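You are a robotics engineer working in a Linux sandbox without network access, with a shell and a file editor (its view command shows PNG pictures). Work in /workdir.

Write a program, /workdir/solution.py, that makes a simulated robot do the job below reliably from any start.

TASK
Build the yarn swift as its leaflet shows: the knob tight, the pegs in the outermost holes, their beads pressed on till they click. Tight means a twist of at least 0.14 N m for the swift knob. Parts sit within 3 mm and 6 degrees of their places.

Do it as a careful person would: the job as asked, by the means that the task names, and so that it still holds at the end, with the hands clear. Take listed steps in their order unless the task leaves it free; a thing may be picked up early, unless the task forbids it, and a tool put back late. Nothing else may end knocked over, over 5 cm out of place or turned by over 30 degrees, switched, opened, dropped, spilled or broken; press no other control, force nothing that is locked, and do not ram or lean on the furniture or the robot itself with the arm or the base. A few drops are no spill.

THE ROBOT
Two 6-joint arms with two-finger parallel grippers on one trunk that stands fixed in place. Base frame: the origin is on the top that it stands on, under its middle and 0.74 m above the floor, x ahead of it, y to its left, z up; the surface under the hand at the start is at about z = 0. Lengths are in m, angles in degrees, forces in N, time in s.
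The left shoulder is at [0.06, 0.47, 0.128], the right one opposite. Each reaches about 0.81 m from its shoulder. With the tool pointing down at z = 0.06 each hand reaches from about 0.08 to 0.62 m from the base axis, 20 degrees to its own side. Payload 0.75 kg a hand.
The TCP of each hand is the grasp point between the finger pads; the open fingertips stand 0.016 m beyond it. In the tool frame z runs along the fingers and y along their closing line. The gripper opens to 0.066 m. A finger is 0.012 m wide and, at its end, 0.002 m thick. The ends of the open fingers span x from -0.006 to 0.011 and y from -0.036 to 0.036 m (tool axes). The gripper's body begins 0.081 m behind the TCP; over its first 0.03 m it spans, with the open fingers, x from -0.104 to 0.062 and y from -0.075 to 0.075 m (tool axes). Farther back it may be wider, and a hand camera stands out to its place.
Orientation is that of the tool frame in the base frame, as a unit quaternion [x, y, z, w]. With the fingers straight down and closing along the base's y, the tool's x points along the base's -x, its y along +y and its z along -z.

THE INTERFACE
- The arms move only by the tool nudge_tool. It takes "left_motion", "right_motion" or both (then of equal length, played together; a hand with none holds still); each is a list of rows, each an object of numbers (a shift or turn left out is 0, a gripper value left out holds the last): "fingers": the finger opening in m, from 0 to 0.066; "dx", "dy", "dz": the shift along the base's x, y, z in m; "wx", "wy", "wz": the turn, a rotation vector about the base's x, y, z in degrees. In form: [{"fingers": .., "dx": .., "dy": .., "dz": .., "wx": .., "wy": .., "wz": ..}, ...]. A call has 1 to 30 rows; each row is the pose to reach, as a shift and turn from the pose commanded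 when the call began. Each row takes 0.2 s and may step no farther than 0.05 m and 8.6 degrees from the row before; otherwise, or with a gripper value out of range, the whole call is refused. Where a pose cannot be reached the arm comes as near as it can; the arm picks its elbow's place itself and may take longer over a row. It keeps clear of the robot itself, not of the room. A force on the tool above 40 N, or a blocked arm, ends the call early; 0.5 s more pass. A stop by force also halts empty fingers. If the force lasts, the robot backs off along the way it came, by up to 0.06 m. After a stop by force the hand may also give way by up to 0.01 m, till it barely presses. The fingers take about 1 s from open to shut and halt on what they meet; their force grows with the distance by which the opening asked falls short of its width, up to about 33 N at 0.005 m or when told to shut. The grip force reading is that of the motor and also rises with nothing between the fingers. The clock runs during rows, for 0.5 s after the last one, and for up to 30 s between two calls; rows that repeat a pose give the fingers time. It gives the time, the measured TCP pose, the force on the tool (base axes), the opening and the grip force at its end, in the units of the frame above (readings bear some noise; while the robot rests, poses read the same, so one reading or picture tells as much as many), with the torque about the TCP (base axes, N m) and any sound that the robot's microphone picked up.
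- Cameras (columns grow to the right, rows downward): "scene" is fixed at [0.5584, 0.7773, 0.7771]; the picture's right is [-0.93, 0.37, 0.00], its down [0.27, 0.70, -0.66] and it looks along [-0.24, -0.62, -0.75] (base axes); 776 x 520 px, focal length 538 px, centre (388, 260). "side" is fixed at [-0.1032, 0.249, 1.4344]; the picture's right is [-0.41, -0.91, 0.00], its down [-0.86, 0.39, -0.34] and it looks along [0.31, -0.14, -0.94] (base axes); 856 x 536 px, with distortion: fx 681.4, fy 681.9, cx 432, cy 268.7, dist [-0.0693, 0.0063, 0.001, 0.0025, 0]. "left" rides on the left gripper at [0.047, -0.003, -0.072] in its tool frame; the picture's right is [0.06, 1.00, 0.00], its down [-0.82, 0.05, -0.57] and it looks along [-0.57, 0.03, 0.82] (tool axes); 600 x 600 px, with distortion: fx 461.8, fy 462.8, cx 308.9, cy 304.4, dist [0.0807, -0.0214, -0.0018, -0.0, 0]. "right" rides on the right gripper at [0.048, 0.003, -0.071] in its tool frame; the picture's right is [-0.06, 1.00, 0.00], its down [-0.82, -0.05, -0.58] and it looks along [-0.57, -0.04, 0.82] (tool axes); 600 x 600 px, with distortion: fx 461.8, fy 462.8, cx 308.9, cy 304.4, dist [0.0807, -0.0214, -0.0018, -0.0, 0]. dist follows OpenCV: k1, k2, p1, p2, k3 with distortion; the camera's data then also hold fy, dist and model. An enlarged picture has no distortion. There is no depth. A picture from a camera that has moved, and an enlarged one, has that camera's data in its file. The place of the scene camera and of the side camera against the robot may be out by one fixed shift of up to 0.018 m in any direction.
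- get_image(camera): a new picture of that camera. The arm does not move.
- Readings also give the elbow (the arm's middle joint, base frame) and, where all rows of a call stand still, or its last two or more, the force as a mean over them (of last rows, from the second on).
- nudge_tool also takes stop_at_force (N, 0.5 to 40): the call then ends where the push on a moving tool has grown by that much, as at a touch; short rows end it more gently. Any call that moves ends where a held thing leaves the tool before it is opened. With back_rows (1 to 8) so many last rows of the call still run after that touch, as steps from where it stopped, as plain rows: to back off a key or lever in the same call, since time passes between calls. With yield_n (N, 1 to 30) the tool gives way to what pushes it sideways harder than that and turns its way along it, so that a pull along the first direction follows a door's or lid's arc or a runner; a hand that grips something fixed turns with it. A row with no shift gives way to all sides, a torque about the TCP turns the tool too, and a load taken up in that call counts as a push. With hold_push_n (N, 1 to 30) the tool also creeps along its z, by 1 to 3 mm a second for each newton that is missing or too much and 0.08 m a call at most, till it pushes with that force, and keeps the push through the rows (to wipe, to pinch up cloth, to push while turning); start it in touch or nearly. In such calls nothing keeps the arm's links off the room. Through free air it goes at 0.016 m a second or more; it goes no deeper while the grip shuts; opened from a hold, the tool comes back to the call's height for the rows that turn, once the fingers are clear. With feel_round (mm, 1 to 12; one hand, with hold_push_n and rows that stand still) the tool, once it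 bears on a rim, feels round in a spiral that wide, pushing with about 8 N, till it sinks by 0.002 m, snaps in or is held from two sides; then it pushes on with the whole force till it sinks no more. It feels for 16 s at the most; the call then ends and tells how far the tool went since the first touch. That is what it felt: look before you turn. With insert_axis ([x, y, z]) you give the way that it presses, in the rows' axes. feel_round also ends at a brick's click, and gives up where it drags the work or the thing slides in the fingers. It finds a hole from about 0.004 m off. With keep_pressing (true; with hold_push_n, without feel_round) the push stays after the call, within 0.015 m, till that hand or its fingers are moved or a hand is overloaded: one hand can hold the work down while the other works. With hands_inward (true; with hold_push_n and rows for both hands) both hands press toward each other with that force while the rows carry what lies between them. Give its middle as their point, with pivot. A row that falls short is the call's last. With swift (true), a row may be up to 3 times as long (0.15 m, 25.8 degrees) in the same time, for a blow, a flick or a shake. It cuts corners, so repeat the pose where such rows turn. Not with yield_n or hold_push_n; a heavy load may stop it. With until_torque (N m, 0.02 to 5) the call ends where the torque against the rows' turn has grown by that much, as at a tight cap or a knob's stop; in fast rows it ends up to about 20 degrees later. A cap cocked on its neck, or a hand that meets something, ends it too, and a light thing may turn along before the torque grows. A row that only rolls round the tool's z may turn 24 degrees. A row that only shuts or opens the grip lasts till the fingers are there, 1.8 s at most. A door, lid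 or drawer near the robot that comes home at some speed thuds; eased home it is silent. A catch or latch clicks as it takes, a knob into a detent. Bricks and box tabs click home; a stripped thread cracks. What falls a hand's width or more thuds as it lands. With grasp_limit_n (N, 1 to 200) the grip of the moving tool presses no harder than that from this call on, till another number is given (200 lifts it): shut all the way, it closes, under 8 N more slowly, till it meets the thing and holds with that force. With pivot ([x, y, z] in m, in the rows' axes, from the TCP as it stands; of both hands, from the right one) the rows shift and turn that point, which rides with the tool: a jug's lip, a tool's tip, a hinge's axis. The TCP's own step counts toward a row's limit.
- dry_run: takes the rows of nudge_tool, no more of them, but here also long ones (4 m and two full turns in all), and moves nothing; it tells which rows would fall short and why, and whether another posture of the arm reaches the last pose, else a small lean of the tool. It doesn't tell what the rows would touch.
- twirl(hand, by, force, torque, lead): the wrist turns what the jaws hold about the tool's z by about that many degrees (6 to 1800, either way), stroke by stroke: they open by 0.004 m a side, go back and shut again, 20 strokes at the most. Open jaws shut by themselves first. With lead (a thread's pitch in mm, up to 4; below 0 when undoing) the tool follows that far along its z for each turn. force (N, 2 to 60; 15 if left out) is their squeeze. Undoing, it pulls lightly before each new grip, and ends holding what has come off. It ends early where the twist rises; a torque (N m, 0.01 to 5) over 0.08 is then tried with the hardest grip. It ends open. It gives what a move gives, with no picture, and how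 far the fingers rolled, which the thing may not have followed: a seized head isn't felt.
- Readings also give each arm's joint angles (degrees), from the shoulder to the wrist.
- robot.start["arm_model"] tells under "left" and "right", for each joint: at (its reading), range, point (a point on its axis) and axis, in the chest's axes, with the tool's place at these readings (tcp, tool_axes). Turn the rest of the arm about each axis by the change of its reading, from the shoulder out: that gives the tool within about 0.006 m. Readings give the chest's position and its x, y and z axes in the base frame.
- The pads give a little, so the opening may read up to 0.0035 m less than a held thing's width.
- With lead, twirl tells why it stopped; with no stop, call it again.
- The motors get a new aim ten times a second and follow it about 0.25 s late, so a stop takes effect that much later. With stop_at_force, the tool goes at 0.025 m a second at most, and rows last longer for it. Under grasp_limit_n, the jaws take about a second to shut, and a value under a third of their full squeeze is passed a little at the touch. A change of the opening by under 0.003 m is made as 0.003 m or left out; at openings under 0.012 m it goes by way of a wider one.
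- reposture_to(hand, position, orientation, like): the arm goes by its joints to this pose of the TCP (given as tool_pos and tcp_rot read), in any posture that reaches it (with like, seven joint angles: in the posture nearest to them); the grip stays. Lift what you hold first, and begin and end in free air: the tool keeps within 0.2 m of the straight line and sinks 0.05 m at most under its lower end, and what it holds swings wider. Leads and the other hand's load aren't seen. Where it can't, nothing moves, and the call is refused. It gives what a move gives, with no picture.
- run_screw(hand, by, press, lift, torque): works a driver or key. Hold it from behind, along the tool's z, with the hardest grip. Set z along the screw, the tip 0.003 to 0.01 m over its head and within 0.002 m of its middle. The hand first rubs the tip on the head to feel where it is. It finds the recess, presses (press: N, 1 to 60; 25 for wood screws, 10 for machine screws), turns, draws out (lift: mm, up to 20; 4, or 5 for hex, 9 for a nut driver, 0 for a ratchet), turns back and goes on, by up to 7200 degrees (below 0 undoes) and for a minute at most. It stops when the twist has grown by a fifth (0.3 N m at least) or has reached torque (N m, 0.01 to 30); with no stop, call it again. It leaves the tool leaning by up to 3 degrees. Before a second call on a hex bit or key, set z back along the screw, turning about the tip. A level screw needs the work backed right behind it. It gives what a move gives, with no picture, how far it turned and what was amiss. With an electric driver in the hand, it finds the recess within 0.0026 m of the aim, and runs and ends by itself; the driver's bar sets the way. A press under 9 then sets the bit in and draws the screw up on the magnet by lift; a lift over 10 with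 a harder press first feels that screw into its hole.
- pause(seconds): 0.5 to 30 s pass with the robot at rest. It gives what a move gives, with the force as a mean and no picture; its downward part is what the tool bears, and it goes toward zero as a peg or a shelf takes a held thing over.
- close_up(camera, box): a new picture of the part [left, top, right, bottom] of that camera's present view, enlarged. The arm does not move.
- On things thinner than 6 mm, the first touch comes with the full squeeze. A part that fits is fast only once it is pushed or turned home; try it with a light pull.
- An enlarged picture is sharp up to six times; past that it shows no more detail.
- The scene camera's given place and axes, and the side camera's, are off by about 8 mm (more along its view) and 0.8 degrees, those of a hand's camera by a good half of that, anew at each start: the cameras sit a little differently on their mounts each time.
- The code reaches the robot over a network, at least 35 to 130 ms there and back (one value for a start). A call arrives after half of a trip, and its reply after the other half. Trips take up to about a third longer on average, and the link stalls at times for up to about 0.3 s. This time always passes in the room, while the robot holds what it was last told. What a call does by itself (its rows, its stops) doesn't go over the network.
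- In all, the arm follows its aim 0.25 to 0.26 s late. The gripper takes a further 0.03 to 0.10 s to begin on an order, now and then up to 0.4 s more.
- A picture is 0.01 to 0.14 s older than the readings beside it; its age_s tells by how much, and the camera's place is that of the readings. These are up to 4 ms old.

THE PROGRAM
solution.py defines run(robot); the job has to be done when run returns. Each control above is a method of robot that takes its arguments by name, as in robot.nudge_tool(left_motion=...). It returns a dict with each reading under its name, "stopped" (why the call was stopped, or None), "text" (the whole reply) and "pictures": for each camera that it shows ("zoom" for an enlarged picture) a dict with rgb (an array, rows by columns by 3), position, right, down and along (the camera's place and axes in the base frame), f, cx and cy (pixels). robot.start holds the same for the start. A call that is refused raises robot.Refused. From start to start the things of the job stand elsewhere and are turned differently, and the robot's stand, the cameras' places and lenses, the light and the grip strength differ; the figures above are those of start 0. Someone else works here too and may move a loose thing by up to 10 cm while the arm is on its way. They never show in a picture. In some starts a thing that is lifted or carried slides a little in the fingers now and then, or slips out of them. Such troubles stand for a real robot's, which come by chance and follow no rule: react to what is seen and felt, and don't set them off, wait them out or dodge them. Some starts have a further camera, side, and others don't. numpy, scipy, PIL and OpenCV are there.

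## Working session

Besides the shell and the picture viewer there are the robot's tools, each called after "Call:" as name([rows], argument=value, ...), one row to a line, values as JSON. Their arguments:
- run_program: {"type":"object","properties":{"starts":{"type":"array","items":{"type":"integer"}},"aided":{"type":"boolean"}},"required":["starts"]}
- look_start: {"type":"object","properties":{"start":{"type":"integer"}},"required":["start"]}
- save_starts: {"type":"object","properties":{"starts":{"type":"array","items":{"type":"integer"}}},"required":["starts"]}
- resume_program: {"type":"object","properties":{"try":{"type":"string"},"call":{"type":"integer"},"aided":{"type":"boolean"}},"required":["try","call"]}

Start 0 reads:
clock: 0.0
left_tool_pos: [0.2813, 0.0632, 0.2654]
left_tcp_rot: [0.004, 1.0, 0.01, -0.005]
left_wrist_force: [0.8, 0.0, -0.2]
left_wrist_torque: [-0.03, -0.03, -0.01]
left_finger_gap: 0.066
left_gripper_force: 0.0
left_joint angles: [61.4, 25.3, 0.0, 47.0, 0.1, 109.1, 61.0]
left_elbow: [0.147, 0.31, 0.374]
right_tool_pos: [0.3038, -0.1805, 0.2673]
right_tcp_rot: [-0.003, 1.0, -0.007, -0.007]
right_wrist_force: [0.1, 0.1, 0.2]
right_wrist_torque: [-0.01, -0.02, 0.03]
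right_finger_gap: 0.066
right_gripper_force: 0.0
right_joint angles: [49.9, 5.1, 0.0, 76.2, 0.1, 99.9, 49.6]
right_elbow: [0.115, -0.404, 0.4219]
chest position: [-0.0, -0.0, 0.128]
chest axes: [[1.0, 0.0, 0.0], [0.0, 1.0, 0.0], [0.0, 0.0, 1.0]]
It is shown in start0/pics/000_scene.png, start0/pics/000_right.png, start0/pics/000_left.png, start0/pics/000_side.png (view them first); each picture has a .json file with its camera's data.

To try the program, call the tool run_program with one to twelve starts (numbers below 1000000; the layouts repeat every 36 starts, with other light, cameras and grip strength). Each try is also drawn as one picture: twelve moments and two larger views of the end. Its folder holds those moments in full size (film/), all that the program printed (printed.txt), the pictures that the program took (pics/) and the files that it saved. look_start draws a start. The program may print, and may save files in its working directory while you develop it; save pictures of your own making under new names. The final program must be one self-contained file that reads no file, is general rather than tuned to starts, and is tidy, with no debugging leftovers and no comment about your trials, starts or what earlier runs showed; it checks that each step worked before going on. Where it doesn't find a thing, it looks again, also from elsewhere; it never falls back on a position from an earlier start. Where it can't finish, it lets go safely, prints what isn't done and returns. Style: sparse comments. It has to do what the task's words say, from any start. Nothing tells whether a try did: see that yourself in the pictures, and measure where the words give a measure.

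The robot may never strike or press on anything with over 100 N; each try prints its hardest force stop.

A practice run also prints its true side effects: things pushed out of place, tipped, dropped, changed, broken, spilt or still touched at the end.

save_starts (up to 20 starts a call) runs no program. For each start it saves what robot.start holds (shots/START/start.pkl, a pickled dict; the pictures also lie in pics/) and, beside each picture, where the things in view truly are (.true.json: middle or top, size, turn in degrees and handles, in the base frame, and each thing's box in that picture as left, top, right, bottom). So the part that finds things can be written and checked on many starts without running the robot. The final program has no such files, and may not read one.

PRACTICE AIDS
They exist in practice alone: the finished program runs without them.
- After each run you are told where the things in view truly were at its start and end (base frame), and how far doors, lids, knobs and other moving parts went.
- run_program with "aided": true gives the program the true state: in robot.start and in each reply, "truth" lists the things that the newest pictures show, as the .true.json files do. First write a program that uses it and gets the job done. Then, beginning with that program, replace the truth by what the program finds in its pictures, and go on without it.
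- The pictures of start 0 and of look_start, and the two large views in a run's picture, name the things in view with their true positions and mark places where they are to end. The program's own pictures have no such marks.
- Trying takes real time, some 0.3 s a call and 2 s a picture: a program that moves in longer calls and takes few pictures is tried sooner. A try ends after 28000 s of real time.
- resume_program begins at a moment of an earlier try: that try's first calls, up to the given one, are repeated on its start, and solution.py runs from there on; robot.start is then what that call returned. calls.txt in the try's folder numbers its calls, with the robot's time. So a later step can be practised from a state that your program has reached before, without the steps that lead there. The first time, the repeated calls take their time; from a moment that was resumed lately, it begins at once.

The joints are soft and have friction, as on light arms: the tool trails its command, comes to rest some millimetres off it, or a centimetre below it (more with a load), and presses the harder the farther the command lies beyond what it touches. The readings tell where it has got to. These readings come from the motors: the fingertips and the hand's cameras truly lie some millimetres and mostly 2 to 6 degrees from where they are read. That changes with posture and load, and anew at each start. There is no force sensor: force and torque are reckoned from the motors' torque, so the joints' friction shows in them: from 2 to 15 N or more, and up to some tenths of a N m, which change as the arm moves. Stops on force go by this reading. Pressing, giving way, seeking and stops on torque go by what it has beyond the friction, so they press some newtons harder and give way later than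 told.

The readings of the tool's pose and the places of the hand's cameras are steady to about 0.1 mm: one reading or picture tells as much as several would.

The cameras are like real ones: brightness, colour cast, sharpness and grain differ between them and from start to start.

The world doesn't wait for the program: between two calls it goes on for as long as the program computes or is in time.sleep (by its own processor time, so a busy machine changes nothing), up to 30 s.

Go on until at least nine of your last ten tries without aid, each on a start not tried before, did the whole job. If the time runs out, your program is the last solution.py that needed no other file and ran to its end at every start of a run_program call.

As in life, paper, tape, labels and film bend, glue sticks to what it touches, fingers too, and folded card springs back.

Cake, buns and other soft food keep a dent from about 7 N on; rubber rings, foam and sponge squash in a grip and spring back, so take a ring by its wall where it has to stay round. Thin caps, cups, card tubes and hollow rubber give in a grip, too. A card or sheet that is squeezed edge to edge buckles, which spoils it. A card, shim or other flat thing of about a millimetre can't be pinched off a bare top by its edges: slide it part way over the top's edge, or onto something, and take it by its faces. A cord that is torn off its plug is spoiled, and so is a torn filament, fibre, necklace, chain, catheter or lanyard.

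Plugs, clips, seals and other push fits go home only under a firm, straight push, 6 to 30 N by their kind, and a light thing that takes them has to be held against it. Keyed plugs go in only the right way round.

```bash
cd /workdir; ls -laR . | head -50; for f in start0/pics/*.json; do echo $f; cat $f; echo; done
```

```text
.:
total 16
drwxr-xr-x  4 agent agent 4096 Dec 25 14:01 .
drwxr-xr-x 22 root  root  4096 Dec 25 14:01 ..
drwxr-xr-x  2 agent agent 4096 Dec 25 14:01 pics
drwxr-xr-x  3 agent agent 4096 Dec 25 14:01 start0

./pics:
total 8
drwxr-xr-x 2 agent agent 4096 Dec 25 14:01 .
drwxr-xr-x 4 agent agent 4096 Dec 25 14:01 ..

./start0:
total 12
drwxr-xr-x 3 agent agent 4096 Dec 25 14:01 .
drwxr-xr-x 4 agent agent 4096 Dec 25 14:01 ..
drwxr-xr-x 2 agent agent 4096 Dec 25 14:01 pics

./start0/pics:
total 1904
drwxr-xr-x 2 agent agent   4096 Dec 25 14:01 .
drwxr-xr-x 3 agent agent   4096 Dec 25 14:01 ..
-rw-r--r-- 1 agent agent    273 Jan  1  1970 000_left.json
-rw-r--r-- 1 agent agent 380651 Jan  1  1970 000_left.png
-rw-r--r-- 1 agent agent    278 Jan  1  1970 000_right.json
-rw-r--r-- 1 agent agent 465139 Jan  1  1970 000_right.png
-rw-r--r-- 1 agent agent    198 Jan  1  1970 000_scene.json
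-rw-r--r-- 1 agent agent 502666 Jan  1  1970 000_scene.png
-rw-r--r-- 1 agent agent    273 Jan  1  1970 000_side.json
-rw-r--r-- 1 agent agent 570536 Jan  1  1970 000_side.png
start0/pics/000_left.json
{"position": [0.2343, 0.0592, 0.3382], "right": [-0.0522, 0.9984, 0.0195], "down": [0.8238, 0.032, 0.566], "along": [0.5644, 0.0456, -0.8243], "f": 461.8, "cx": 308.9, "cy": 304.4, "fy": 462.8, "dist": [0.0807, -0.0214, -0.0018, -0.0, 0], "model": "radial", "age_s": 0.031}
start0/pics/000_right.json
{"position": [0.2576, -0.1761, 0.3393], "right": [0.0542, 0.9984, -0.0166], "down": [0.8251, -0.0355, 0.5638], "along": [0.5623, -0.0442, -0.8258], "f": 461.8, "cx": 308.9, "cy": 304.4, "fy": 462.8, "dist": [0.0807, -0.0214, -0.0018, -0.0, 0], "model": "radial", "age_s": 0.036}
start0/pics/000_scene.json
{"position": [0.5584, 0.7773, 0.7771], "right": [-0.9309, 0.3653, 0.0], "down": [0.2736, 0.6971, -0.6627], "along": [-0.2421, -0.6169, -0.7489], "f": 537.6, "cx": 388.0, "cy": 260.0, "age_s": 0.066}
start0/pics/000_side.json
{"position": [-0.1032, 0.249, 1.4344], "right": [-0.414, -0.9103, 0.0], "down": [-0.8561, 0.3893, -0.34], "along": [0.3095, -0.1407, -0.9404], "f": 681.4, "cx": 432.0, "cy": 268.7, "fy": 681.9, "dist": [-0.0693, 0.0063, 0.001, 0.0025, 0], "model": "radial", "age_s": 0.041}
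```

View /workdir/start0/pics/000_scene.png

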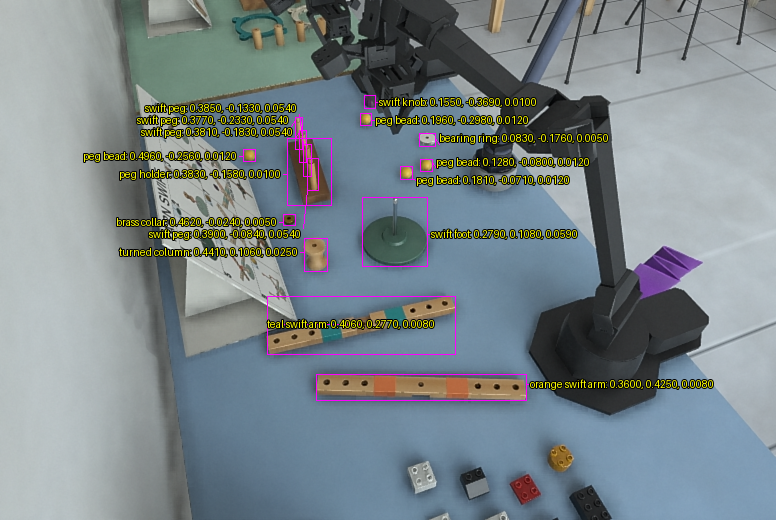

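View /workdir/start0/pics/000_right.png

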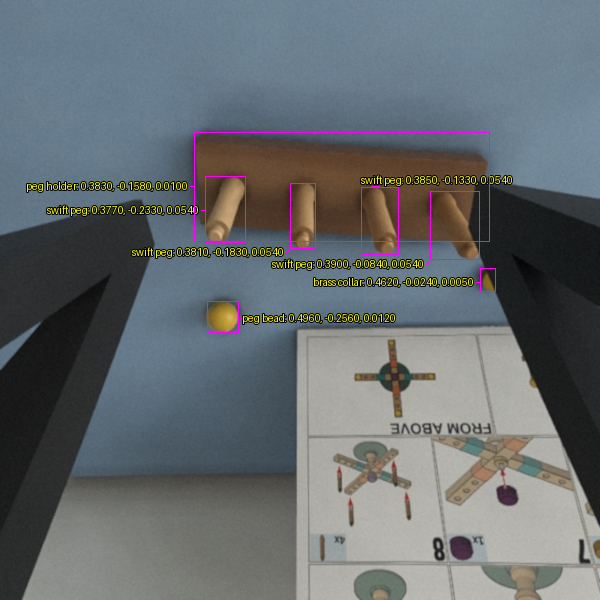

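View /workdir/start0/pics/000_left.png

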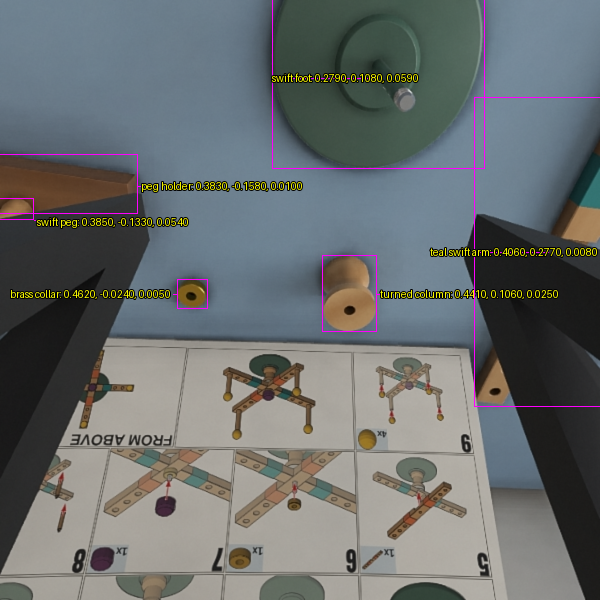

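View /workdir/start0/pics/000_side.png

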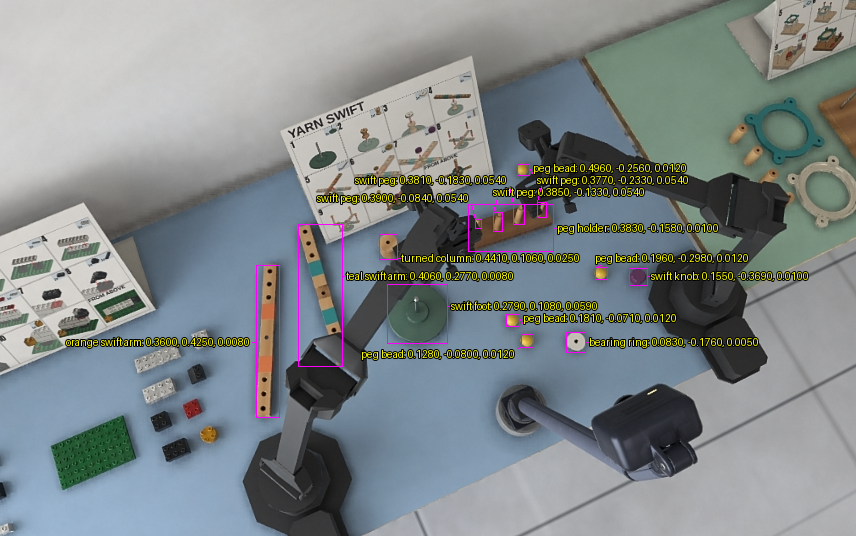

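Call:
save_starts(starts=[0,1,2,3,4,5,6,7,8,9,10,11,12,13,14,15,16,17,18,19])

```text
shots/0: start.pkl, pics/000_scene.true.json, pics/000_right.true.json, pics/000_left.true.json, pics/000_side.true.json
shots/1: start.pkl, pics/000_scene.true.json, pics/000_right.true.json, pics/000_left.true.json, pics/000_side.true.json
shots/2: start.pkl, pics/000_scene.true.json, pics/000_right.true.json, pics/000_left.true.json, pics/000_side.true.json
shots/3: start.pkl, pics/000_scene.true.json, pics/000_right.true.json, pics/000_left.true.json, pics/000_side.true.json
shots/4: start.pkl, pics/000_scene.true.json, pics/000_right.true.json, pics/000_left.true.json, pics/000_side.true.json
shots/5: start.pkl, pics/000_scene.true.json, pics/000_right.true.json, pics/000_left.true.json, pics/000_side.true.json
shots/6: start.pkl, pics/000_scene.true.json, pics/000_right.true.json, pics/000_left.true.json, pics/000_side.true.json
shots/7: start.pkl, pics/000_scene.true.json, pics/000_right.true.json, pics/000_left.true.json, pics/000_side.true.json
shots/8: start.pkl, pics/000_scene.true.json, pics/000_right.true.json, pics/000_left.true.json, pics/000_side.true.json
shots/9: start.pkl, pics/000_scene.true.json, pics/000_right.true.json, pics/000_left.true.json, pics/000_side.true.json
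shots/10: start.pkl, pics/000_scene.true.json, pics/000_right.true.json, pics/000_left.true.json, pics/000_side.true.json
shots/11: start.pkl, pics/000_scene.true.json, pics/000_right.true.json, pics/000_left.true.json, pics/000_side.true.json
shots/12: start.pkl, pics/000_scene.true.json, pics/000_right.true.json, pics/000_left.true.json, pics/000_side.true.json
shots/13: start.pkl, pics/000_scene.true.json, pics/000_right.true.json, pics/000_left.true.json, pics/000_side.true.json
shots/14: start.pkl, pics/000_scene.true.json, pics/000_right.true.json, pics/000_left.true.json, pics/000_side.true.json
shots/15: start.pkl, pics/000_scene.true.json, pics/000_right.true.json, pics/000_left.true.json, pics/000_side.true.json
shots/16: start.pkl, pics/000_scene.true.json, pics/000_right.true.json, pics/000_left.true.json, pics/000_side.true.json
shots/17: start.pkl, pics/000_scene.true.json, pics/000_right.true.json, pics/000_left.true.json, pics/000_side.true.json
shots/18: start.pkl, pics/000_scene.true.json, pics/000_right.true.json, pics/000_left.true.json, pics/000_side.true.json
shots/19: start.pkl, pics/000_scene.true.json, pics/000_right.true.json, pics/000_left.true.json, pics/000_side.true.json
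```

```bash
cd /workdir; nproc; free -g; python3 -c "import sys,numpy,scipy,cv2,PIL; print(sys.version,numpy.__version__,scipy.__version__,cv2.__version__,PIL.__version__)"; pip list 2>/dev/null | head -50
```

```text
2
               total        used        free      shared  buff/cache   available
Mem:               3           0           3           0           0           3
Swap:              0           0           0
3.13.15 (main, Aug  5 2026, 12:25:43) [GCC 15.3.0] 2.3.5 1.16.1 4.12.0 12.3.0
```

```bash
cd /workdir; ls -R shots/0; cat shots/0/pics/000_scene.true.json; echo; python3 -c "
import pickle
d=pickle.load(open('shots/0/start.pkl','rb'))
for k,v in d.items():
    if k=='pictures':
        for c,p in v.items():
            print(c,{a:(b if a!='rgb' else b.shape) for a,b in p.items()})
    else: print(k,':',v)
"
```

```text
shots/0:
pics
start.pkl

shots/0/pics:
000_left.json
000_left.png
000_left.true.json
000_right.json
000_right.png
000_right.true.json
000_scene.json
000_scene.png
000_scene.true.json
000_side.json
000_side.png
000_side.true.json
{"time_s": 0.0, "things": [{"name": "swift foot", "centre": [0.279, 0.108, 0.059], "size": [0.13, 0.13, 0.118], "yaw": -100.0, "tilt": 0, "foot_top_z": [0.0, 0.118], "box": [362, 197, 427, 266]}, {"name": "turned column", "centre": [0.441, 0.106, 0.025], "size": [0.04, 0.038, 0.05], "yaw": 169.0, "tilt": 0, "foot_top_z": [0.0, 0.05], "box": [304, 238, 327, 271]}, {"name": "bearing ring", "centre": [0.083, -0.176, 0.005], "size": [0.04, 0.04, 0.009], "yaw": 120.0, "tilt": 0, "foot_top_z": [0.0, 0.009], "box": [419, 133, 435, 146]}, {"name": "brass collar", "centre": [0.462, -0.024, 0.005], "size": [0.024, 0.024, 0.009], "yaw": -145.0, "tilt": 0, "foot_top_z": [0.0, 0.009], "box": [283, 214, 295, 225]}, {"name":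 "teal swift arm", "centre": [0.406, 0.277, 0.008], "size": [0.33, 0.028, 0.016], "yaw": -6.0, "tilt": 0, "foot_top_z": [0.0, 0.016], "box": [267, 296, 455, 354]}, {"name": "orange swift arm", "centre": [0.36, 0.425, 0.008], "size": [0.33, 0.028, 0.016], "yaw": 157.0, "tilt": 0, "foot_top_z": [0.0, 0.016], "box": [316, 374, 526, 400]}, {"name": "swift peg", "centre": [0.39, -0.084, 0.054], "size": [0.016, 0.016, 0.089], "yaw": -95.0, "tilt": 0, "foot_top_z": [0.009, 0.098], "box": [307, 158, 318, 190]}, {"name": "swift peg", "centre": [0.385, -0.133, 0.054], "size": [0.016, 0.016, 0.089], "yaw": -95.0, "tilt": 0, "foot_top_z": [0.009, 0.098], "box": [303, 144, 311, 176]}, {"name": "swift peg", "centre": [0.381, -0.183, 0.054], "size": [0.016, 0.016, 0.089], "yaw": -95.0, "tilt": 0, "foot_top_z": [0.009, 0.098], "box": [299, 130, 306, 162]}, {"name": "swift peg", "centre": [0.377, -0.233, 0.054], "size": [0.016, 0.016, 0.089], "yaw": -95.0, "tilt": 0, "foot_top_z": [0.009, 0.098], "box": [295, 117, 302, 149]}, {"name": "swift knob", "centre": [0.155, -0.369, 0.01], "size": [0.034, 0.032, 0.02], "yaw": -49.0, "tilt": 0, "foot_top_z": [0.0, 0.02], "box": [364, 95, 375, 108]}, {"name": "peg bead", "centre": [0.496, -0.256, 0.012], "size": [0.026, 0.025, 0.024], "yaw": -15.0, "tilt": 0, "foot_top_z": [0.0, 0.024], "box": [243, 149, 255, 161]}, {"name": "peg bead", "centre": [0.196, -0.298, 0.012], "size": [0.026, 0.025, 0.024], "yaw": -23.0, "tilt": 0, "foot_top_z": [0.0, 0.024], "box": [360, 113, 371, 125]}, {"name": "peg bead", "centre": [0.181, -0.071, 0.012], "size": [0.026, 0.025, 0.024], "yaw": -147.0, "tilt": 0, "foot_top_z": [0.0, 0.024], "box": [400, 166, 412, 179]}, {"name": "peg bead", "centre": [0.128, -0.08, 0.012], "size": [0.026, 0.025, 0.024], "yaw": 24.0, "tilt":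 0, "foot_top_z": [0.0, 0.024], "box": [420, 159, 432, 171]}, {"name": "peg holder", "centre": [0.383, -0.158, 0.01], "size": [0.2, 0.06, 0.02], "yaw": -95.0, "tilt": 0, "foot_top_z": [0.0, 0.02], "box": [287, 138, 331, 205]}]}
stopped : None
text : clock: 0.0
left_tool_pos: [0.2813, 0.0632, 0.2654]
left_tcp_rot: [0.004, 1.0, 0.01, -0.005]
left_wrist_force: [0.8, 0.0, -0.2]
left_wrist_torque: [-0.03, -0.03, -0.01]
left_finger_gap: 0.066
left_gripper_force: 0.0
left_joint angles: [61.4, 25.3, 0.0, 47.0, 0.1, 109.1, 61.0]
left_elbow: [0.147, 0.31, 0.374]
right_tool_pos: [0.3038, -0.1805, 0.2673]
right_tcp_rot: [-0.003, 1.0, -0.007, -0.007]
right_wrist_force: [0.1, 0.1, 0.2]
right_wrist_torque: [-0.01, -0.02, 0.03]
right_finger_gap: 0.066
right_gripper_force: 0.0
right_joint angles: [49.9, 5.1, 0.0, 76.2, 0.1, 99.9, 49.6]
right_elbow: [0.115, -0.404, 0.4219]
chest position: [-0.0, -0.0, 0.128]
chest axes: [[1.0, 0.0, 0.0], [0.0, 1.0, 0.0], [0.0, 0.0, 1.0]]
clock : 0.0
left_tool_pos : [0.2813, 0.0632, 0.2654]
left_tcp_rot : [0.004, 1.0, 0.01, -0.005]
left_wrist_force : [0.8, 0.0, -0.2]
left_wrist_torque : [-0.03, -0.03, -0.01]
left_finger_gap : 0.066
left_gripper_force : 0.0
left_joint angles : [61.4, 25.3, 0.0, 47.0, 0.1, 109.1, 61.0]
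left_elbow : [0.147, 0.31, 0.374]
right_tool_pos : [0.3038, -0.1805, 0.2673]
right_tcp_rot : [-0.003, 1.0, -0.007, -0.007]
right_wrist_force : [0.1, 0.1, 0.2]
right_wrist_torque : [-0.01, -0.02, 0.03]
right_finger_gap : 0.066
right_gripper_force : 0.0
right_joint angles : [49.9, 5.1, 0.0, 76.2, 0.1, 99.9, 49.6]
right_elbow : [0.115, -0.404, 0.4219]
chest position : [-0.0, -0.0, 0.128]
chest axes : [[1.0, 0.0, 0.0], [0.0, 1.0, 0.0], [0.0, 0.0, 1.0]]
scene {'position': array([0.5584, 0.7773, 0.7771]), 'right': array([-0.9309,  0.3653,  0.    ]), 'down': array([ 0.2736,  0.6971, -0.6627]), 'along': array([-0.2421, -0.6169, -0.7489]), 'f': 537.6, 'cx': 388.0, 'cy': 260.0, 'age_s': 0.066, 'rgb': (520, 776, 3)}
right {'position': array([ 0.2576, -0.1761,  0.3393]), 'right': array([ 0.0542,  0.9984, -0.0166]), 'down': array([ 0.8251, -0.0355,  0.5638]), 'along': array([ 0.5623, -0.0442, -0.8258]), 'f': 461.8, 'cx': 308.9, 'cy': 304.4, 'fy': 462.8, 'dist': array([ 0.0807, -0.0214, -0.0018, -0.    ,  0.    ]), 'model': 'radial', 'age_s': 0.036, 'rgb': (600, 600, 3)}
left {'position': array([0.2343, 0.0592, 0.3382]), 'right': array([-0.0522,  0.9984,  0.0195]), 'down': array([0.8238, 0.032 , 0.566 ]), 'along': array([ 0.5644,  0.0456, -0.8243]), 'f': 461.8, 'cx': 308.9, 'cy': 304.4, 'fy': 462.8, 'dist': array([ 0.0807, -0.0214, -0.0018, -0.    ,  0.    ]), 'model': 'radial', 'age_s': 0.031, 'rgb': (600, 600, 3)}
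side {'position': array([-0.1032,  0.249 ,  1.4344]), 'right': array([-0.414 , -0.9103,  0.    ]), 'down': array([-0.8561,  0.3893, -0.34  ]), 'along': array([ 0.3095, -0.1407, -0.9404]), 'f': 681.4, 'cx': 432.0, 'cy': 268.7, 'fy': 681.9, 'dist': array([-0.0693,  0.0063,  0.001 ,  0.0025,  0.    ]), 'model': 'radial', 'age_s': 0.041, 'rgb': (536, 856, 3)}
arm_model : {'left': {'at': [61.44, 25.27, 0.0, 47.0, 0.06, 109.06, 60.97], 'range': [[-175.0, 175.0], [-104.0, 70.0], [0.0, 0.0], [2.0, 178.0], [-175.0, 175.0], [-105.0, 126.0], [-175.0, 175.0]], 'point': [[0.06, 0.47, -0.048], [0.06, 0.47, 0.0], [0.06, 0.47, 0.0], [0.147, 0.3102, 0.2459], [0.2381, 0.1429, 0.3068], [0.2836, 0.0592, 0.3373], [0.2824, 0.0613, 0.2325]], 'axis': [[0.0, 0.0, -1.0], [0.8783, 0.4781, 0.0], [0.0, 0.0, 0.0], [0.8783, 0.4781, 0.0], [-0.4554, 0.8366, -0.3046], [0.8784, 0.4779, -0.001], [0.012, -0.02, 0.9997]], 'slides': [False, False, False, False, False, False, False], 'tcp': [0.2813, 0.0632, 0.1376], 'tool_axes': [[-0.9999, 0.0076, 0.0113], [0.0078, 0.9998, 0.0199], [-0.0112, 0.0199, -0.9997]]}, 'right': {'at': [49.88, 5.1, 0.0, 76.2, 0.08, 99.86, 49.56], 'range': [[-175.0, 175.0], [-104.0, 70.0], [0.0, 0.0], [2.0, 178.0], [-175.0, 175.0], [-105.0, 126.0], [-175.0, 175.0]], 'point': [[0.06, -0.47, -0.048], [0.06, -0.47, 0.0], [0.06, -0.47, 0.0], [0.1154, -0.4042, 0.2935], [0.2428, -0.2531, 0.3238], [0.3065, -0.1775, 0.3389], [0.3051, -0.179, 0.2342]], 'axis': [[0.0, 0.0, 1.0], [-0.7646, 0.6445, 0.0], [0.0, 0.0, 0.0], [-0.7646, 0.6445, 0.0], [0.637, 0.7559, 0.1512], [-0.7648, 0.6443, 0.0013], [-0.0141, -0.0147, -0.9998]], 'slides': [False, False, False, False, False, False, False], 'tcp': [0.3038, -0.1804, 0.1392], 'tool_axes': [[-0.9999, -0.0048, 0.0134], [-0.005, 0.9999, -0.0146], [-0.0133, -0.0147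, -0.9998]]}}
```

Call:
save_starts(starts=[20,21,22,23,24,25,26,27,28,29,30,31,32,33,34,35,36,37,38,39])

```text
shots/20: start.pkl, pics/000_scene.true.json, pics/000_right.true.json, pics/000_left.true.json, pics/000_side.true.json
shots/21: start.pkl, pics/000_scene.true.json, pics/000_right.true.json, pics/000_left.true.json, pics/000_side.true.json
shots/22: start.pkl, pics/000_scene.true.json, pics/000_right.true.json, pics/000_left.true.json, pics/000_side.true.json
shots/23: start.pkl, pics/000_scene.true.json, pics/000_right.true.json, pics/000_left.true.json, pics/000_side.true.json
shots/24: start.pkl, pics/000_scene.true.json, pics/000_right.true.json, pics/000_left.true.json, pics/000_side.true.json
shots/25: start.pkl, pics/000_scene.true.json, pics/000_right.true.json, pics/000_left.true.json, pics/000_side.true.json
shots/26: start.pkl, pics/000_scene.true.json, pics/000_right.true.json, pics/000_left.true.json, pics/000_side.true.json
shots/27: start.pkl, pics/000_scene.true.json, pics/000_right.true.json, pics/000_left.true.json, pics/000_side.true.json
shots/28: start.pkl, pics/000_scene.true.json, pics/000_right.true.json, pics/000_left.true.json, pics/000_side.true.json
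shots/29: start.pkl, pics/000_scene.true.json, pics/000_right.true.json, pics/000_left.true.json, pics/000_side.true.json
shots/30: start.pkl, pics/000_scene.true.json, pics/000_right.true.json, pics/000_left.true.json, pics/000_side.true.json
shots/31: start.pkl, pics/000_scene.true.json, pics/000_right.true.json, pics/000_left.true.json, pics/000_side.true.json
shots/32: start.pkl, pics/000_scene.true.json, pics/000_right.true.json, pics/000_left.true.json, pics/000_side.true.json
shots/33: start.pkl, pics/000_scene.true.json, pics/000_right.true.json, pics/000_left.true.json, pics/000_side.true.json
shots/34: start.pkl, pics/000_scene.true.json, pics/000_right.true.json, pics/000_left.true.json, pics/000_side.true.json
shots/35: start.pkl, pics/000_scene.true.json, pics/000_right.true.json, pics/000_left.true.json, pics/000_side.true.json
shots/36: start.pkl, pics/000_scene.true.json, pics/000_right.true.json, pics/000_left.true.json, pics/000_side.true.json
shots/37: start.pkl, pics/000_scene.true.json, pics/000_right.true.json, pics/000_left.true.json, pics/000_side.true.json
shots/38: start.pkl, pics/000_scene.true.json, pics/000_right.true.json, pics/000_left.true.json, pics/000_side.true.json
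shots/39: start.pkl, pics/000_scene.true.json, pics/000_right.true.json, pics/000_left.true.json, pics/000_side.true.json
```

```bash
cd /workdir; mkdir -p dev view; cat > dev/layouts.py <<'E'
import json,pickle,numpy as np
for s in range(40):
    things={}
    seen=[]
    for c in ['scene','side','left','right']:
        try: t=json.load(open(f'shots/{s}/pics/000_{c}.true.json'))['things']
        except Exception as e: continue
        for x in t:
            k=(x['name'],tuple(x['centre']))
            if k not in things: things[k]=x
    d=pickle.load(open(f'shots/{s}/start.pkl','rb'))
    print(s,len(things),list(d['pictures']),d['left_tool_pos'],d['right_tool_pos'],d['arm_model']['left']['point'][1])
    for k,x in sorted(things.items()):
        if s<6: print('    ',x['name'],x['centre'],x['size'],x['yaw'],x['tilt'],x['foot_top_z'])
E
python3 dev/layouts.py
python3 - <<'E'
import cv2,numpy as np
for name,cam in (('scene','scene'),('side','side')):
    for k in range(0,36,9):
        ims=[cv2.resize(cv2.imread(f'/workdir/shots/{s}/pics/000_{cam}.png'),(640,420),interpolation=cv2.INTER_AREA) for s in range(k,k+9)]
        cv2.imwrite(f'/workdir/view/{name}_{k}.png',np.vstack([np.hstack(ims[i:i+3]) for i in (0,3,6)]))
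E
```

```text
0 16 ['scene', 'right', 'left', 'side'] [0.2813, 0.0632, 0.2654] [0.3038, -0.1805, 0.2673] [0.06, 0.47, 0.0]
     bearing ring [0.083, -0.176, 0.005] [0.04, 0.04, 0.009] 120.0 0 [0.0, 0.009]
     brass collar [0.462, -0.024, 0.005] [0.024, 0.024, 0.009] -145.0 0 [0.0, 0.009]
     orange swift arm [0.36, 0.425, 0.008] [0.33, 0.028, 0.016] 157.0 0 [0.0, 0.016]
     peg bead [0.128, -0.08, 0.012] [0.026, 0.025, 0.024] 24.0 0 [0.0, 0.024]
     peg bead [0.181, -0.071, 0.012] [0.026, 0.025, 0.024] -147.0 0 [0.0, 0.024]
     peg bead [0.196, -0.298, 0.012] [0.026, 0.025, 0.024] -23.0 0 [0.0, 0.024]
     peg bead [0.496, -0.256, 0.012] [0.026, 0.025, 0.024] -15.0 0 [0.0, 0.024]
     peg holder [0.383, -0.158, 0.01] [0.2, 0.06, 0.02] -95.0 0 [0.0, 0.02]
     swift foot [0.279, 0.108, 0.059] [0.13, 0.13, 0.118] -100.0 0 [0.0, 0.118]
     swift knob [0.155, -0.369, 0.01] [0.034, 0.032, 0.02] -49.0 0 [0.0, 0.02]
     swift peg [0.377, -0.233, 0.054] [0.016, 0.016, 0.089] -95.0 0 [0.009, 0.098]
     swift peg [0.381, -0.183, 0.054] [0.016, 0.016, 0.089] -95.0 0 [0.009, 0.098]
     swift peg [0.385, -0.133, 0.054] [0.016, 0.016, 0.089] -95.0 0 [0.009, 0.098]
     swift peg [0.39, -0.084, 0.054] [0.016, 0.016, 0.089] -95.0 0 [0.009, 0.098]
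     teal swift arm [0.406, 0.277, 0.008] [0.33, 0.028, 0.016] -6.0 0 [0.0, 0.016]
     turned column [0.441, 0.106, 0.025] [0.04, 0.038, 0.05] 169.0 0 [0.0, 0.05]
1 16 ['scene', 'right', 'left', 'side'] [0.3002, 0.4692, 0.3238] [0.282, -0.3098, 0.3394] [0.06, 0.47, 0.0]
     bearing ring [0.288, -0.284, 0.005] [0.04, 0.04, 0.009] 8.0 0 [0.0, 0.009]
     black two-by-two sloped brick [0.348, 0.491, 0.012] [0.032, 0.032, 0.023] 89.0 0 [0.0, 0.023]
     brass collar [0.253, -0.229, 0.005] [0.024, 0.024, 0.009] 179.0 0 [0.0, 0.009]
     orange swift arm [0.153, 0.296, 0.008] [0.33, 0.028, 0.016] -20.0 0 [0.0, 0.016]
     peg bead [0.148, -0.345, 0.012] [0.026, 0.025, 0.024] 131.0 0 [0.0, 0.024]
     peg bead [0.267, -0.345, 0.012] [0.026, 0.025, 0.024] -6.0 0 [0.0, 0.024]
     peg bead [0.314, -0.221, 0.012] [0.026, 0.025, 0.024] -97.0 0 [0.0, 0.024]
     peg bead [0.58, -0.272, 0.012] [0.026, 0.025, 0.024] -42.0 0 [0.0, 0.024]
     swift foot [0.252, 0.006, 0.059] [0.13, 0.13, 0.118] 89.0 0 [0.0, 0.118]
     swift knob [0.257, -0.133, 0.01] [0.034, 0.032, 0.02] -53.0 0 [0.0, 0.02]
     swift peg [0.412, -0.361, 0.054] [0.016, 0.016, 0.089] -90.0 0 [0.009, 0.098]
     swift peg [0.412, -0.311, 0.054] [0.016, 0.016, 0.089] -90.0 0 [0.009, 0.098]
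     swift peg [0.412, -0.261, 0.054] [0.016, 0.016, 0.089] -90.0 0 [0.009, 0.098]
     swift peg [0.412, -0.211, 0.054] [0.016, 0.016, 0.089] -90.0 0 [0.009, 0.098]
     teal swift arm [0.296, 0.134, 0.008] [0.33, 0.028, 0.016] 180.0 0 [0.0, 0.016]
     turned column [0.406, -0.078, 0.025] [0.04, 0.038, 0.05] -20.0 0 [0.0, 0.05]
2 16 ['scene', 'right', 'left', 'side'] [0.3963, 0.4693, 0.2938] [0.3222, -0.2667, 0.2998] [0.06, 0.47, 0.0]
     bearing ring [0.353, 0.167, 0.005] [0.04, 0.04, 0.009] -117.0 0 [0.0, 0.009]
     brass collar [0.189, -0.199, 0.005] [0.024, 0.024, 0.009] -156.0 0 [0.0, 0.009]
     orange swift arm [0.357, 0.307, 0.008] [0.33, 0.028, 0.016] -2.0 0 [0.0, 0.016]
     peg bead [0.096, -0.201, 0.012] [0.026, 0.025, 0.024] 55.0 0 [0.0, 0.024]
     peg bead [0.235, -0.012, 0.012] [0.026, 0.025, 0.024] -15.0 0 [0.0, 0.024]
     peg bead [0.351, 0.055, 0.012] [0.026, 0.025, 0.024] 57.0 0 [0.0, 0.024]
     peg bead [0.484, -0.29, 0.012] [0.026, 0.025, 0.024] -5.0 0 [0.0, 0.024]
     swift foot [0.196, 0.143, 0.059] [0.13, 0.13, 0.118] 146.0 0 [0.0, 0.118]
     swift knob [0.075, -0.093, 0.01] [0.034, 0.032, 0.02] 126.0 0 [0.0, 0.02]
     swift peg [0.323, -0.108, 0.054] [0.016, 0.016, 0.089] -65.0 0 [0.009, 0.098]
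     swift peg [0.344, -0.154, 0.054] [0.016, 0.016, 0.089] -65.0 0 [0.009, 0.098]
     swift peg [0.365, -0.199, 0.054] [0.016, 0.016, 0.089] -65.0 0 [0.009, 0.098]
     swift peg [0.386, -0.245, 0.054] [0.016, 0.016, 0.089] -65.0 0 [0.009, 0.098]
     teal swift arm [0.454, 0.426, 0.008] [0.33, 0.028, 0.016] -177.0 0 [0.0, 0.016]
     turned column [0.212, -0.288, 0.025] [0.04, 0.038, 0.05] -173.0 0 [0.0, 0.05]
     white two-by-two brick [0.366, 0.555, 0.012] [0.032, 0.032, 0.023] 87.0 0 [0.0, 0.023]
3 16 ['scene', 'right', 'left', 'side'] [0.3954, 0.4697, 0.2598] [0.3758, -0.4095, 0.2672] [0.06, 0.47, 0.0]
     bearing ring [0.48, -0.274, 0.005] [0.04, 0.04, 0.009] 49.0 0 [0.0, 0.009]
     brass collar [0.388, -0.086, 0.005] [0.024, 0.024, 0.009] 141.0 0 [0.0, 0.009]
     orange swift arm [0.271, 0.347, 0.008] [0.33, 0.028, 0.016] 1.0 0 [0.0, 0.016]
     peg bead [0.276, -0.221, 0.012] [0.026, 0.025, 0.024] 133.0 0 [0.0, 0.024]
     peg bead [0.29, -0.317, 0.012] [0.026, 0.025, 0.024] -125.0 0 [0.0, 0.024]
     peg bead [0.296, -0.088, 0.012] [0.026, 0.025, 0.024] -75.0 0 [0.0, 0.024]
     peg bead [0.391, -0.387, 0.012] [0.026, 0.025, 0.024] -29.0 0 [0.0, 0.024]
     swift foot [0.406, 0.052, 0.059] [0.13, 0.13, 0.118] -163.0 0 [0.0, 0.118]
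     swift knob [0.318, -0.482, 0.01] [0.034, 0.032, 0.02] 179.0 0 [0.0, 0.02]
     swift peg [0.41, -0.325, 0.054] [0.016, 0.016, 0.089] -90.0 0 [0.009, 0.098]
     swift peg [0.41, -0.275, 0.054] [0.016, 0.016, 0.089] -90.0 0 [0.009, 0.098]
     swift peg [0.41, -0.225, 0.054] [0.016, 0.016, 0.089] -90.0 0 [0.009, 0.098]
     swift peg [0.41, -0.175, 0.054] [0.016, 0.016, 0.089] -90.0 0 [0.009, 0.098]
     teal swift arm [0.368, 0.174, 0.008] [0.33, 0.028, 0.016] -3.0 0 [0.0, 0.016]
     turned column [0.263, -0.01, 0.025] [0.04, 0.038, 0.05] -38.0 0 [0.0, 0.05]
     white two-by-two brick [0.416, 0.455, 0.012] [0.032, 0.032, 0.023] 87.0 0 [0.0, 0.023]
4 16 ['scene', 'right', 'left', 'side'] [0.2863, 0.0371, 0.2656] [0.3237, -0.3472, 0.2681] [0.06, 0.47, 0.0]
     bearing ring [0.242, -0.077, 0.005] [0.04, 0.04, 0.009] 45.0 0 [0.0, 0.009]
     brass collar [0.363, -0.319, 0.005] [0.024, 0.024, 0.009] -57.0 0 [0.0, 0.009]
     orange swift arm [0.317, 0.29, 0.008] [0.33, 0.028, 0.016] -5.0 0 [0.0, 0.016]
     peg bead [0.171, -0.115, 0.012] [0.026, 0.025, 0.024] -12.0 0 [0.0, 0.024]
     peg bead [0.214, -0.161, 0.012] [0.026, 0.025, 0.024] -14.0 0 [0.0, 0.024]
     peg bead [0.222, -0.31, 0.012] [0.026, 0.025, 0.024] 40.0 0 [0.0, 0.024]
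     peg bead [0.325, -0.198, 0.012] [0.026, 0.025, 0.024] 122.0 0 [0.0, 0.024]
     peg holder [0.43, -0.163, 0.01] [0.2, 0.06, 0.02] -90.0 0 [0.0, 0.02]
     swift foot [0.28, 0.065, 0.059] [0.13, 0.13, 0.118] -57.0 0 [0.0, 0.118]
     swift knob [0.112, -0.246, 0.01] [0.034, 0.032, 0.02] 151.0 0 [0.0, 0.02]
     swift peg [0.43, -0.188, 0.054] [0.016, 0.016, 0.089] -90.0 0 [0.009, 0.098]
     swift peg [0.43, -0.138, 0.054] [0.016, 0.016, 0.089] -90.0 0 [0.009, 0.098]
     swift peg [0.43, -0.088, 0.054] [0.016, 0.016, 0.089] -90.0 0 [0.009, 0.098]
     swift peg [0.431, -0.238, 0.054] [0.016, 0.016, 0.089] -90.0 0 [0.009, 0.098]
     teal swift arm [0.431, 0.447, 0.008] [0.33, 0.028, 0.016] -13.0 0 [0.0, 0.016]
     turned column [0.415, 0.091, 0.025] [0.04, 0.038, 0.05] 169.0 0 [0.0, 0.05]
5 16 ['scene', 'right', 'left', 'side'] [0.2846, 0.0481, 0.2651] [0.2927, -0.198, 0.2671] [0.06, 0.47, 0.0]
     bearing ring [0.156, -0.165, 0.005] [0.04, 0.04, 0.009] 65.0 0 [0.0, 0.009]
     brass collar [0.342, -0.222, 0.005] [0.024, 0.024, 0.009] 171.0 0 [0.0, 0.009]
     orange swift arm [0.286, 0.391, 0.008] [0.33, 0.028, 0.016] -168.0 0 [0.0, 0.016]
     peg bead [0.183, 0.058, 0.012] [0.026, 0.025, 0.024] 53.0 0 [0.0, 0.024]
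     peg bead [0.337, -0.152, 0.012] [0.026, 0.025, 0.024] -126.0 0 [0.0, 0.024]
     peg bead [0.358, -0.048, 0.012] [0.026, 0.025, 0.024] 135.0 0 [0.0, 0.024]
     peg bead [0.387, -0.408, 0.012] [0.026, 0.025, 0.024] -126.0 0 [0.0, 0.024]
     peg holder [0.41, -0.194, 0.01] [0.2, 0.06, 0.02] -87.0 0 [0.0, 0.02]
     swift foot [0.345, 0.1, 0.059] [0.13, 0.13, 0.118] -43.0 0 [0.0, 0.118]
     swift knob [0.176, -0.261, 0.01] [0.034, 0.032, 0.02] 101.0 0 [0.0, 0.02]
     swift peg [0.406, -0.119, 0.054] [0.016, 0.016, 0.089] -87.0 0 [0.009, 0.098]
     swift peg [0.409, -0.169, 0.054] [0.016, 0.016, 0.089] -87.0 0 [0.009, 0.098]
     swift peg [0.411, -0.219, 0.054] [0.016, 0.016, 0.089] -87.0 0 [0.009, 0.098]
     swift peg [0.414, -0.269, 0.054] [0.016, 0.016, 0.089] -87.0 0 [0.009, 0.098]
     teal swift arm [0.35, 0.22, 0.008] [0.33, 0.028, 0.016] 0.0 0 [0.0, 0.016]
     turned column [0.294, -0.071, 0.025] [0.04, 0.038, 0.05] 42.0 0 [0.0, 0.05]
6 16 ['scene', 'right', 'left', 'side'] [0.3959, 0.4711, 0.2612] [0.3261, -0.2621, 0.2666] [0.06, 0.47, 0.0]
7 16 ['scene', 'right', 'left', 'side'] [0.3958, 0.4683, 0.2612] [0.3551, -0.3814, 0.2678] [0.06, 0.47, 0.0]
8 16 ['scene', 'right', 'left', 'side'] [0.3001, 0.4693, 0.3243] [0.2676, -0.3232, 0.3671] [0.06, 0.47, 0.0]
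9 16 ['scene', 'right', 'left', 'side'] [0.2848, 0.0475, 0.2646] [0.3073, -0.1735, 0.2658] [0.06, 0.47, 0.0]
10 16 ['scene', 'right', 'left', 'side'] [0.3326, 0.1202, 0.266] [0.2999, -0.1875, 0.3122] [0.06, 0.47, 0.0]
11 16 ['scene', 'right', 'left', 'side'] [0.3266, 0.136, 0.2664] [0.3256, -0.1355, 0.2657] [0.06, 0.47, 0.0]
12 16 ['scene', 'right', 'left', 'side'] [0.2825, 0.06, 0.2643] [0.3096, -0.1693, 0.2658] [0.06, 0.47, 0.0]
13 16 ['scene', 'right', 'left', 'side'] [0.3959, 0.4686, 0.2621] [0.3489, -0.478, 0.2679] [0.06, 0.47, 0.0]
14 16 ['scene', 'right', 'left', 'side'] [0.3262, 0.1374, 0.2666] [0.2669, -0.1081, 0.2905] [0.06, 0.47, 0.0]
15 16 ['scene', 'right', 'left', 'side'] [0.3967, 0.4685, 0.299] [0.3243, -0.3385, 0.306] [0.06, 0.47, 0.0]
16 16 ['scene', 'right', 'left', 'side'] [0.2999, 0.4691, 0.3061] [0.3495, -0.3463, 0.3126] [0.06, 0.47, 0.0]
17 16 ['scene', 'right', 'left', 'side'] [0.2857, 0.0395, 0.2639] [0.3229, -0.267, 0.292] [0.06, 0.47, 0.0]
18 16 ['scene', 'right', 'left', 'side'] [0.2803, 0.0682, 0.2656] [0.3748, -0.3346, 0.267] [0.06, 0.47, 0.0]
19 16 ['scene', 'right', 'left', 'side'] [0.2868, 0.0338, 0.2653] [0.3071, -0.1747, 0.291] [0.06, 0.47, 0.0]
20 16 ['scene', 'right', 'left', 'side'] [0.3002, 0.4701, 0.3243] [0.2565, -0.3312, 0.3611] [0.06, 0.47, 0.0]
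21 16 ['scene', 'right', 'left', 'side'] [0.2983, 0.1914, 0.2676] [0.2777, -0.077, 0.2947] [0.06, 0.47, 0.0]
22 16 ['scene', 'right', 'left', 'side'] [0.2796, 0.0721, 0.2655] [0.3192, -0.1497, 0.2664] [0.06, 0.47, 0.0]
23 16 ['scene', 'right', 'left', 'side'] [0.2874, 0.0273, 0.2653] [0.3255, -0.2628, 0.2924] [0.06, 0.47, 0.0]
24 16 ['scene', 'right', 'left', 'side'] [0.329, 0.1296, 0.2663] [0.2953, -0.195, 0.2671] [0.06, 0.47, 0.0]
25 16 ['scene', 'right', 'left', 'side'] [0.2997, 0.4701, 0.3079] [0.318, -0.2724, 0.3147] [0.06, 0.47, 0.0]
26 16 ['scene', 'right', 'left', 'side'] [0.2999, 0.4691, 0.3115] [0.3259, -0.3636, 0.3168] [0.06, 0.47, 0.0]
27 16 ['scene', 'right', 'left', 'side'] [0.3967, 0.4688, 0.2988] [0.3004, -0.4665, 0.3062] [0.06, 0.47, 0.0]
28 16 ['scene', 'right', 'left', 'side'] [0.3957, 0.4684, 0.2607] [0.3592, -0.2702, 0.2675] [0.06, 0.47, 0.0]
29 16 ['scene', 'right', 'left', 'side'] [0.338, 0.1013, 0.2654] [0.3064, -0.1762, 0.2665] [0.06, 0.47, 0.0]
30 16 ['scene', 'right', 'left', 'side'] [0.2804, 0.071, 0.2657] [0.2937, -0.1966, 0.267] [0.06, 0.47, 0.0]
31 16 ['scene', 'right', 'left', 'side'] [0.3957, 0.4685, 0.2599] [0.3356, -0.2495, 0.2672] [0.06, 0.47, 0.0]
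32 16 ['scene', 'right', 'left', 'side'] [0.2793, 0.0741, 0.2652] [0.2974, -0.1911, 0.2676] [0.06, 0.47, 0.0]
33 16 ['scene', 'right', 'left', 'side'] [0.2823, 0.0629, 0.2652] [0.3122, -0.1648, 0.2983] [0.06, 0.47, 0.0]
34 16 ['scene', 'right', 'left', 'side'] [0.3003, 0.4687, 0.3231] [0.3099, -0.4365, 0.3273] [0.06, 0.47, 0.0]
35 16 ['scene', 'right', 'left', 'side'] [0.2867, 0.0359, 0.2653] [0.3111, -0.2797, 0.2676] [0.06, 0.47, 0.0]
36 16 ['scene', 'right', 'left', 'side'] [0.2811, 0.0642, 0.2658] [0.3193, -0.2702, 0.2677] [0.06, 0.47, 0.0]
37 16 ['scene', 'right', 'left', 'side'] [0.3002, 0.4689, 0.3238] [0.2715, -0.3195, 0.3495] [0.06, 0.47, 0.0]
38 16 ['scene', 'right', 'left', 'side'] [0.3965, 0.4693, 0.2996] [0.3411, -0.3105, 0.3062] [0.06, 0.47, 0.0]
39 16 ['scene', 'right', 'left', 'side'] [0.2864, 0.0382, 0.265] [0.2783, -0.2183, 0.299] [0.06, 0.47, 0.0]
```

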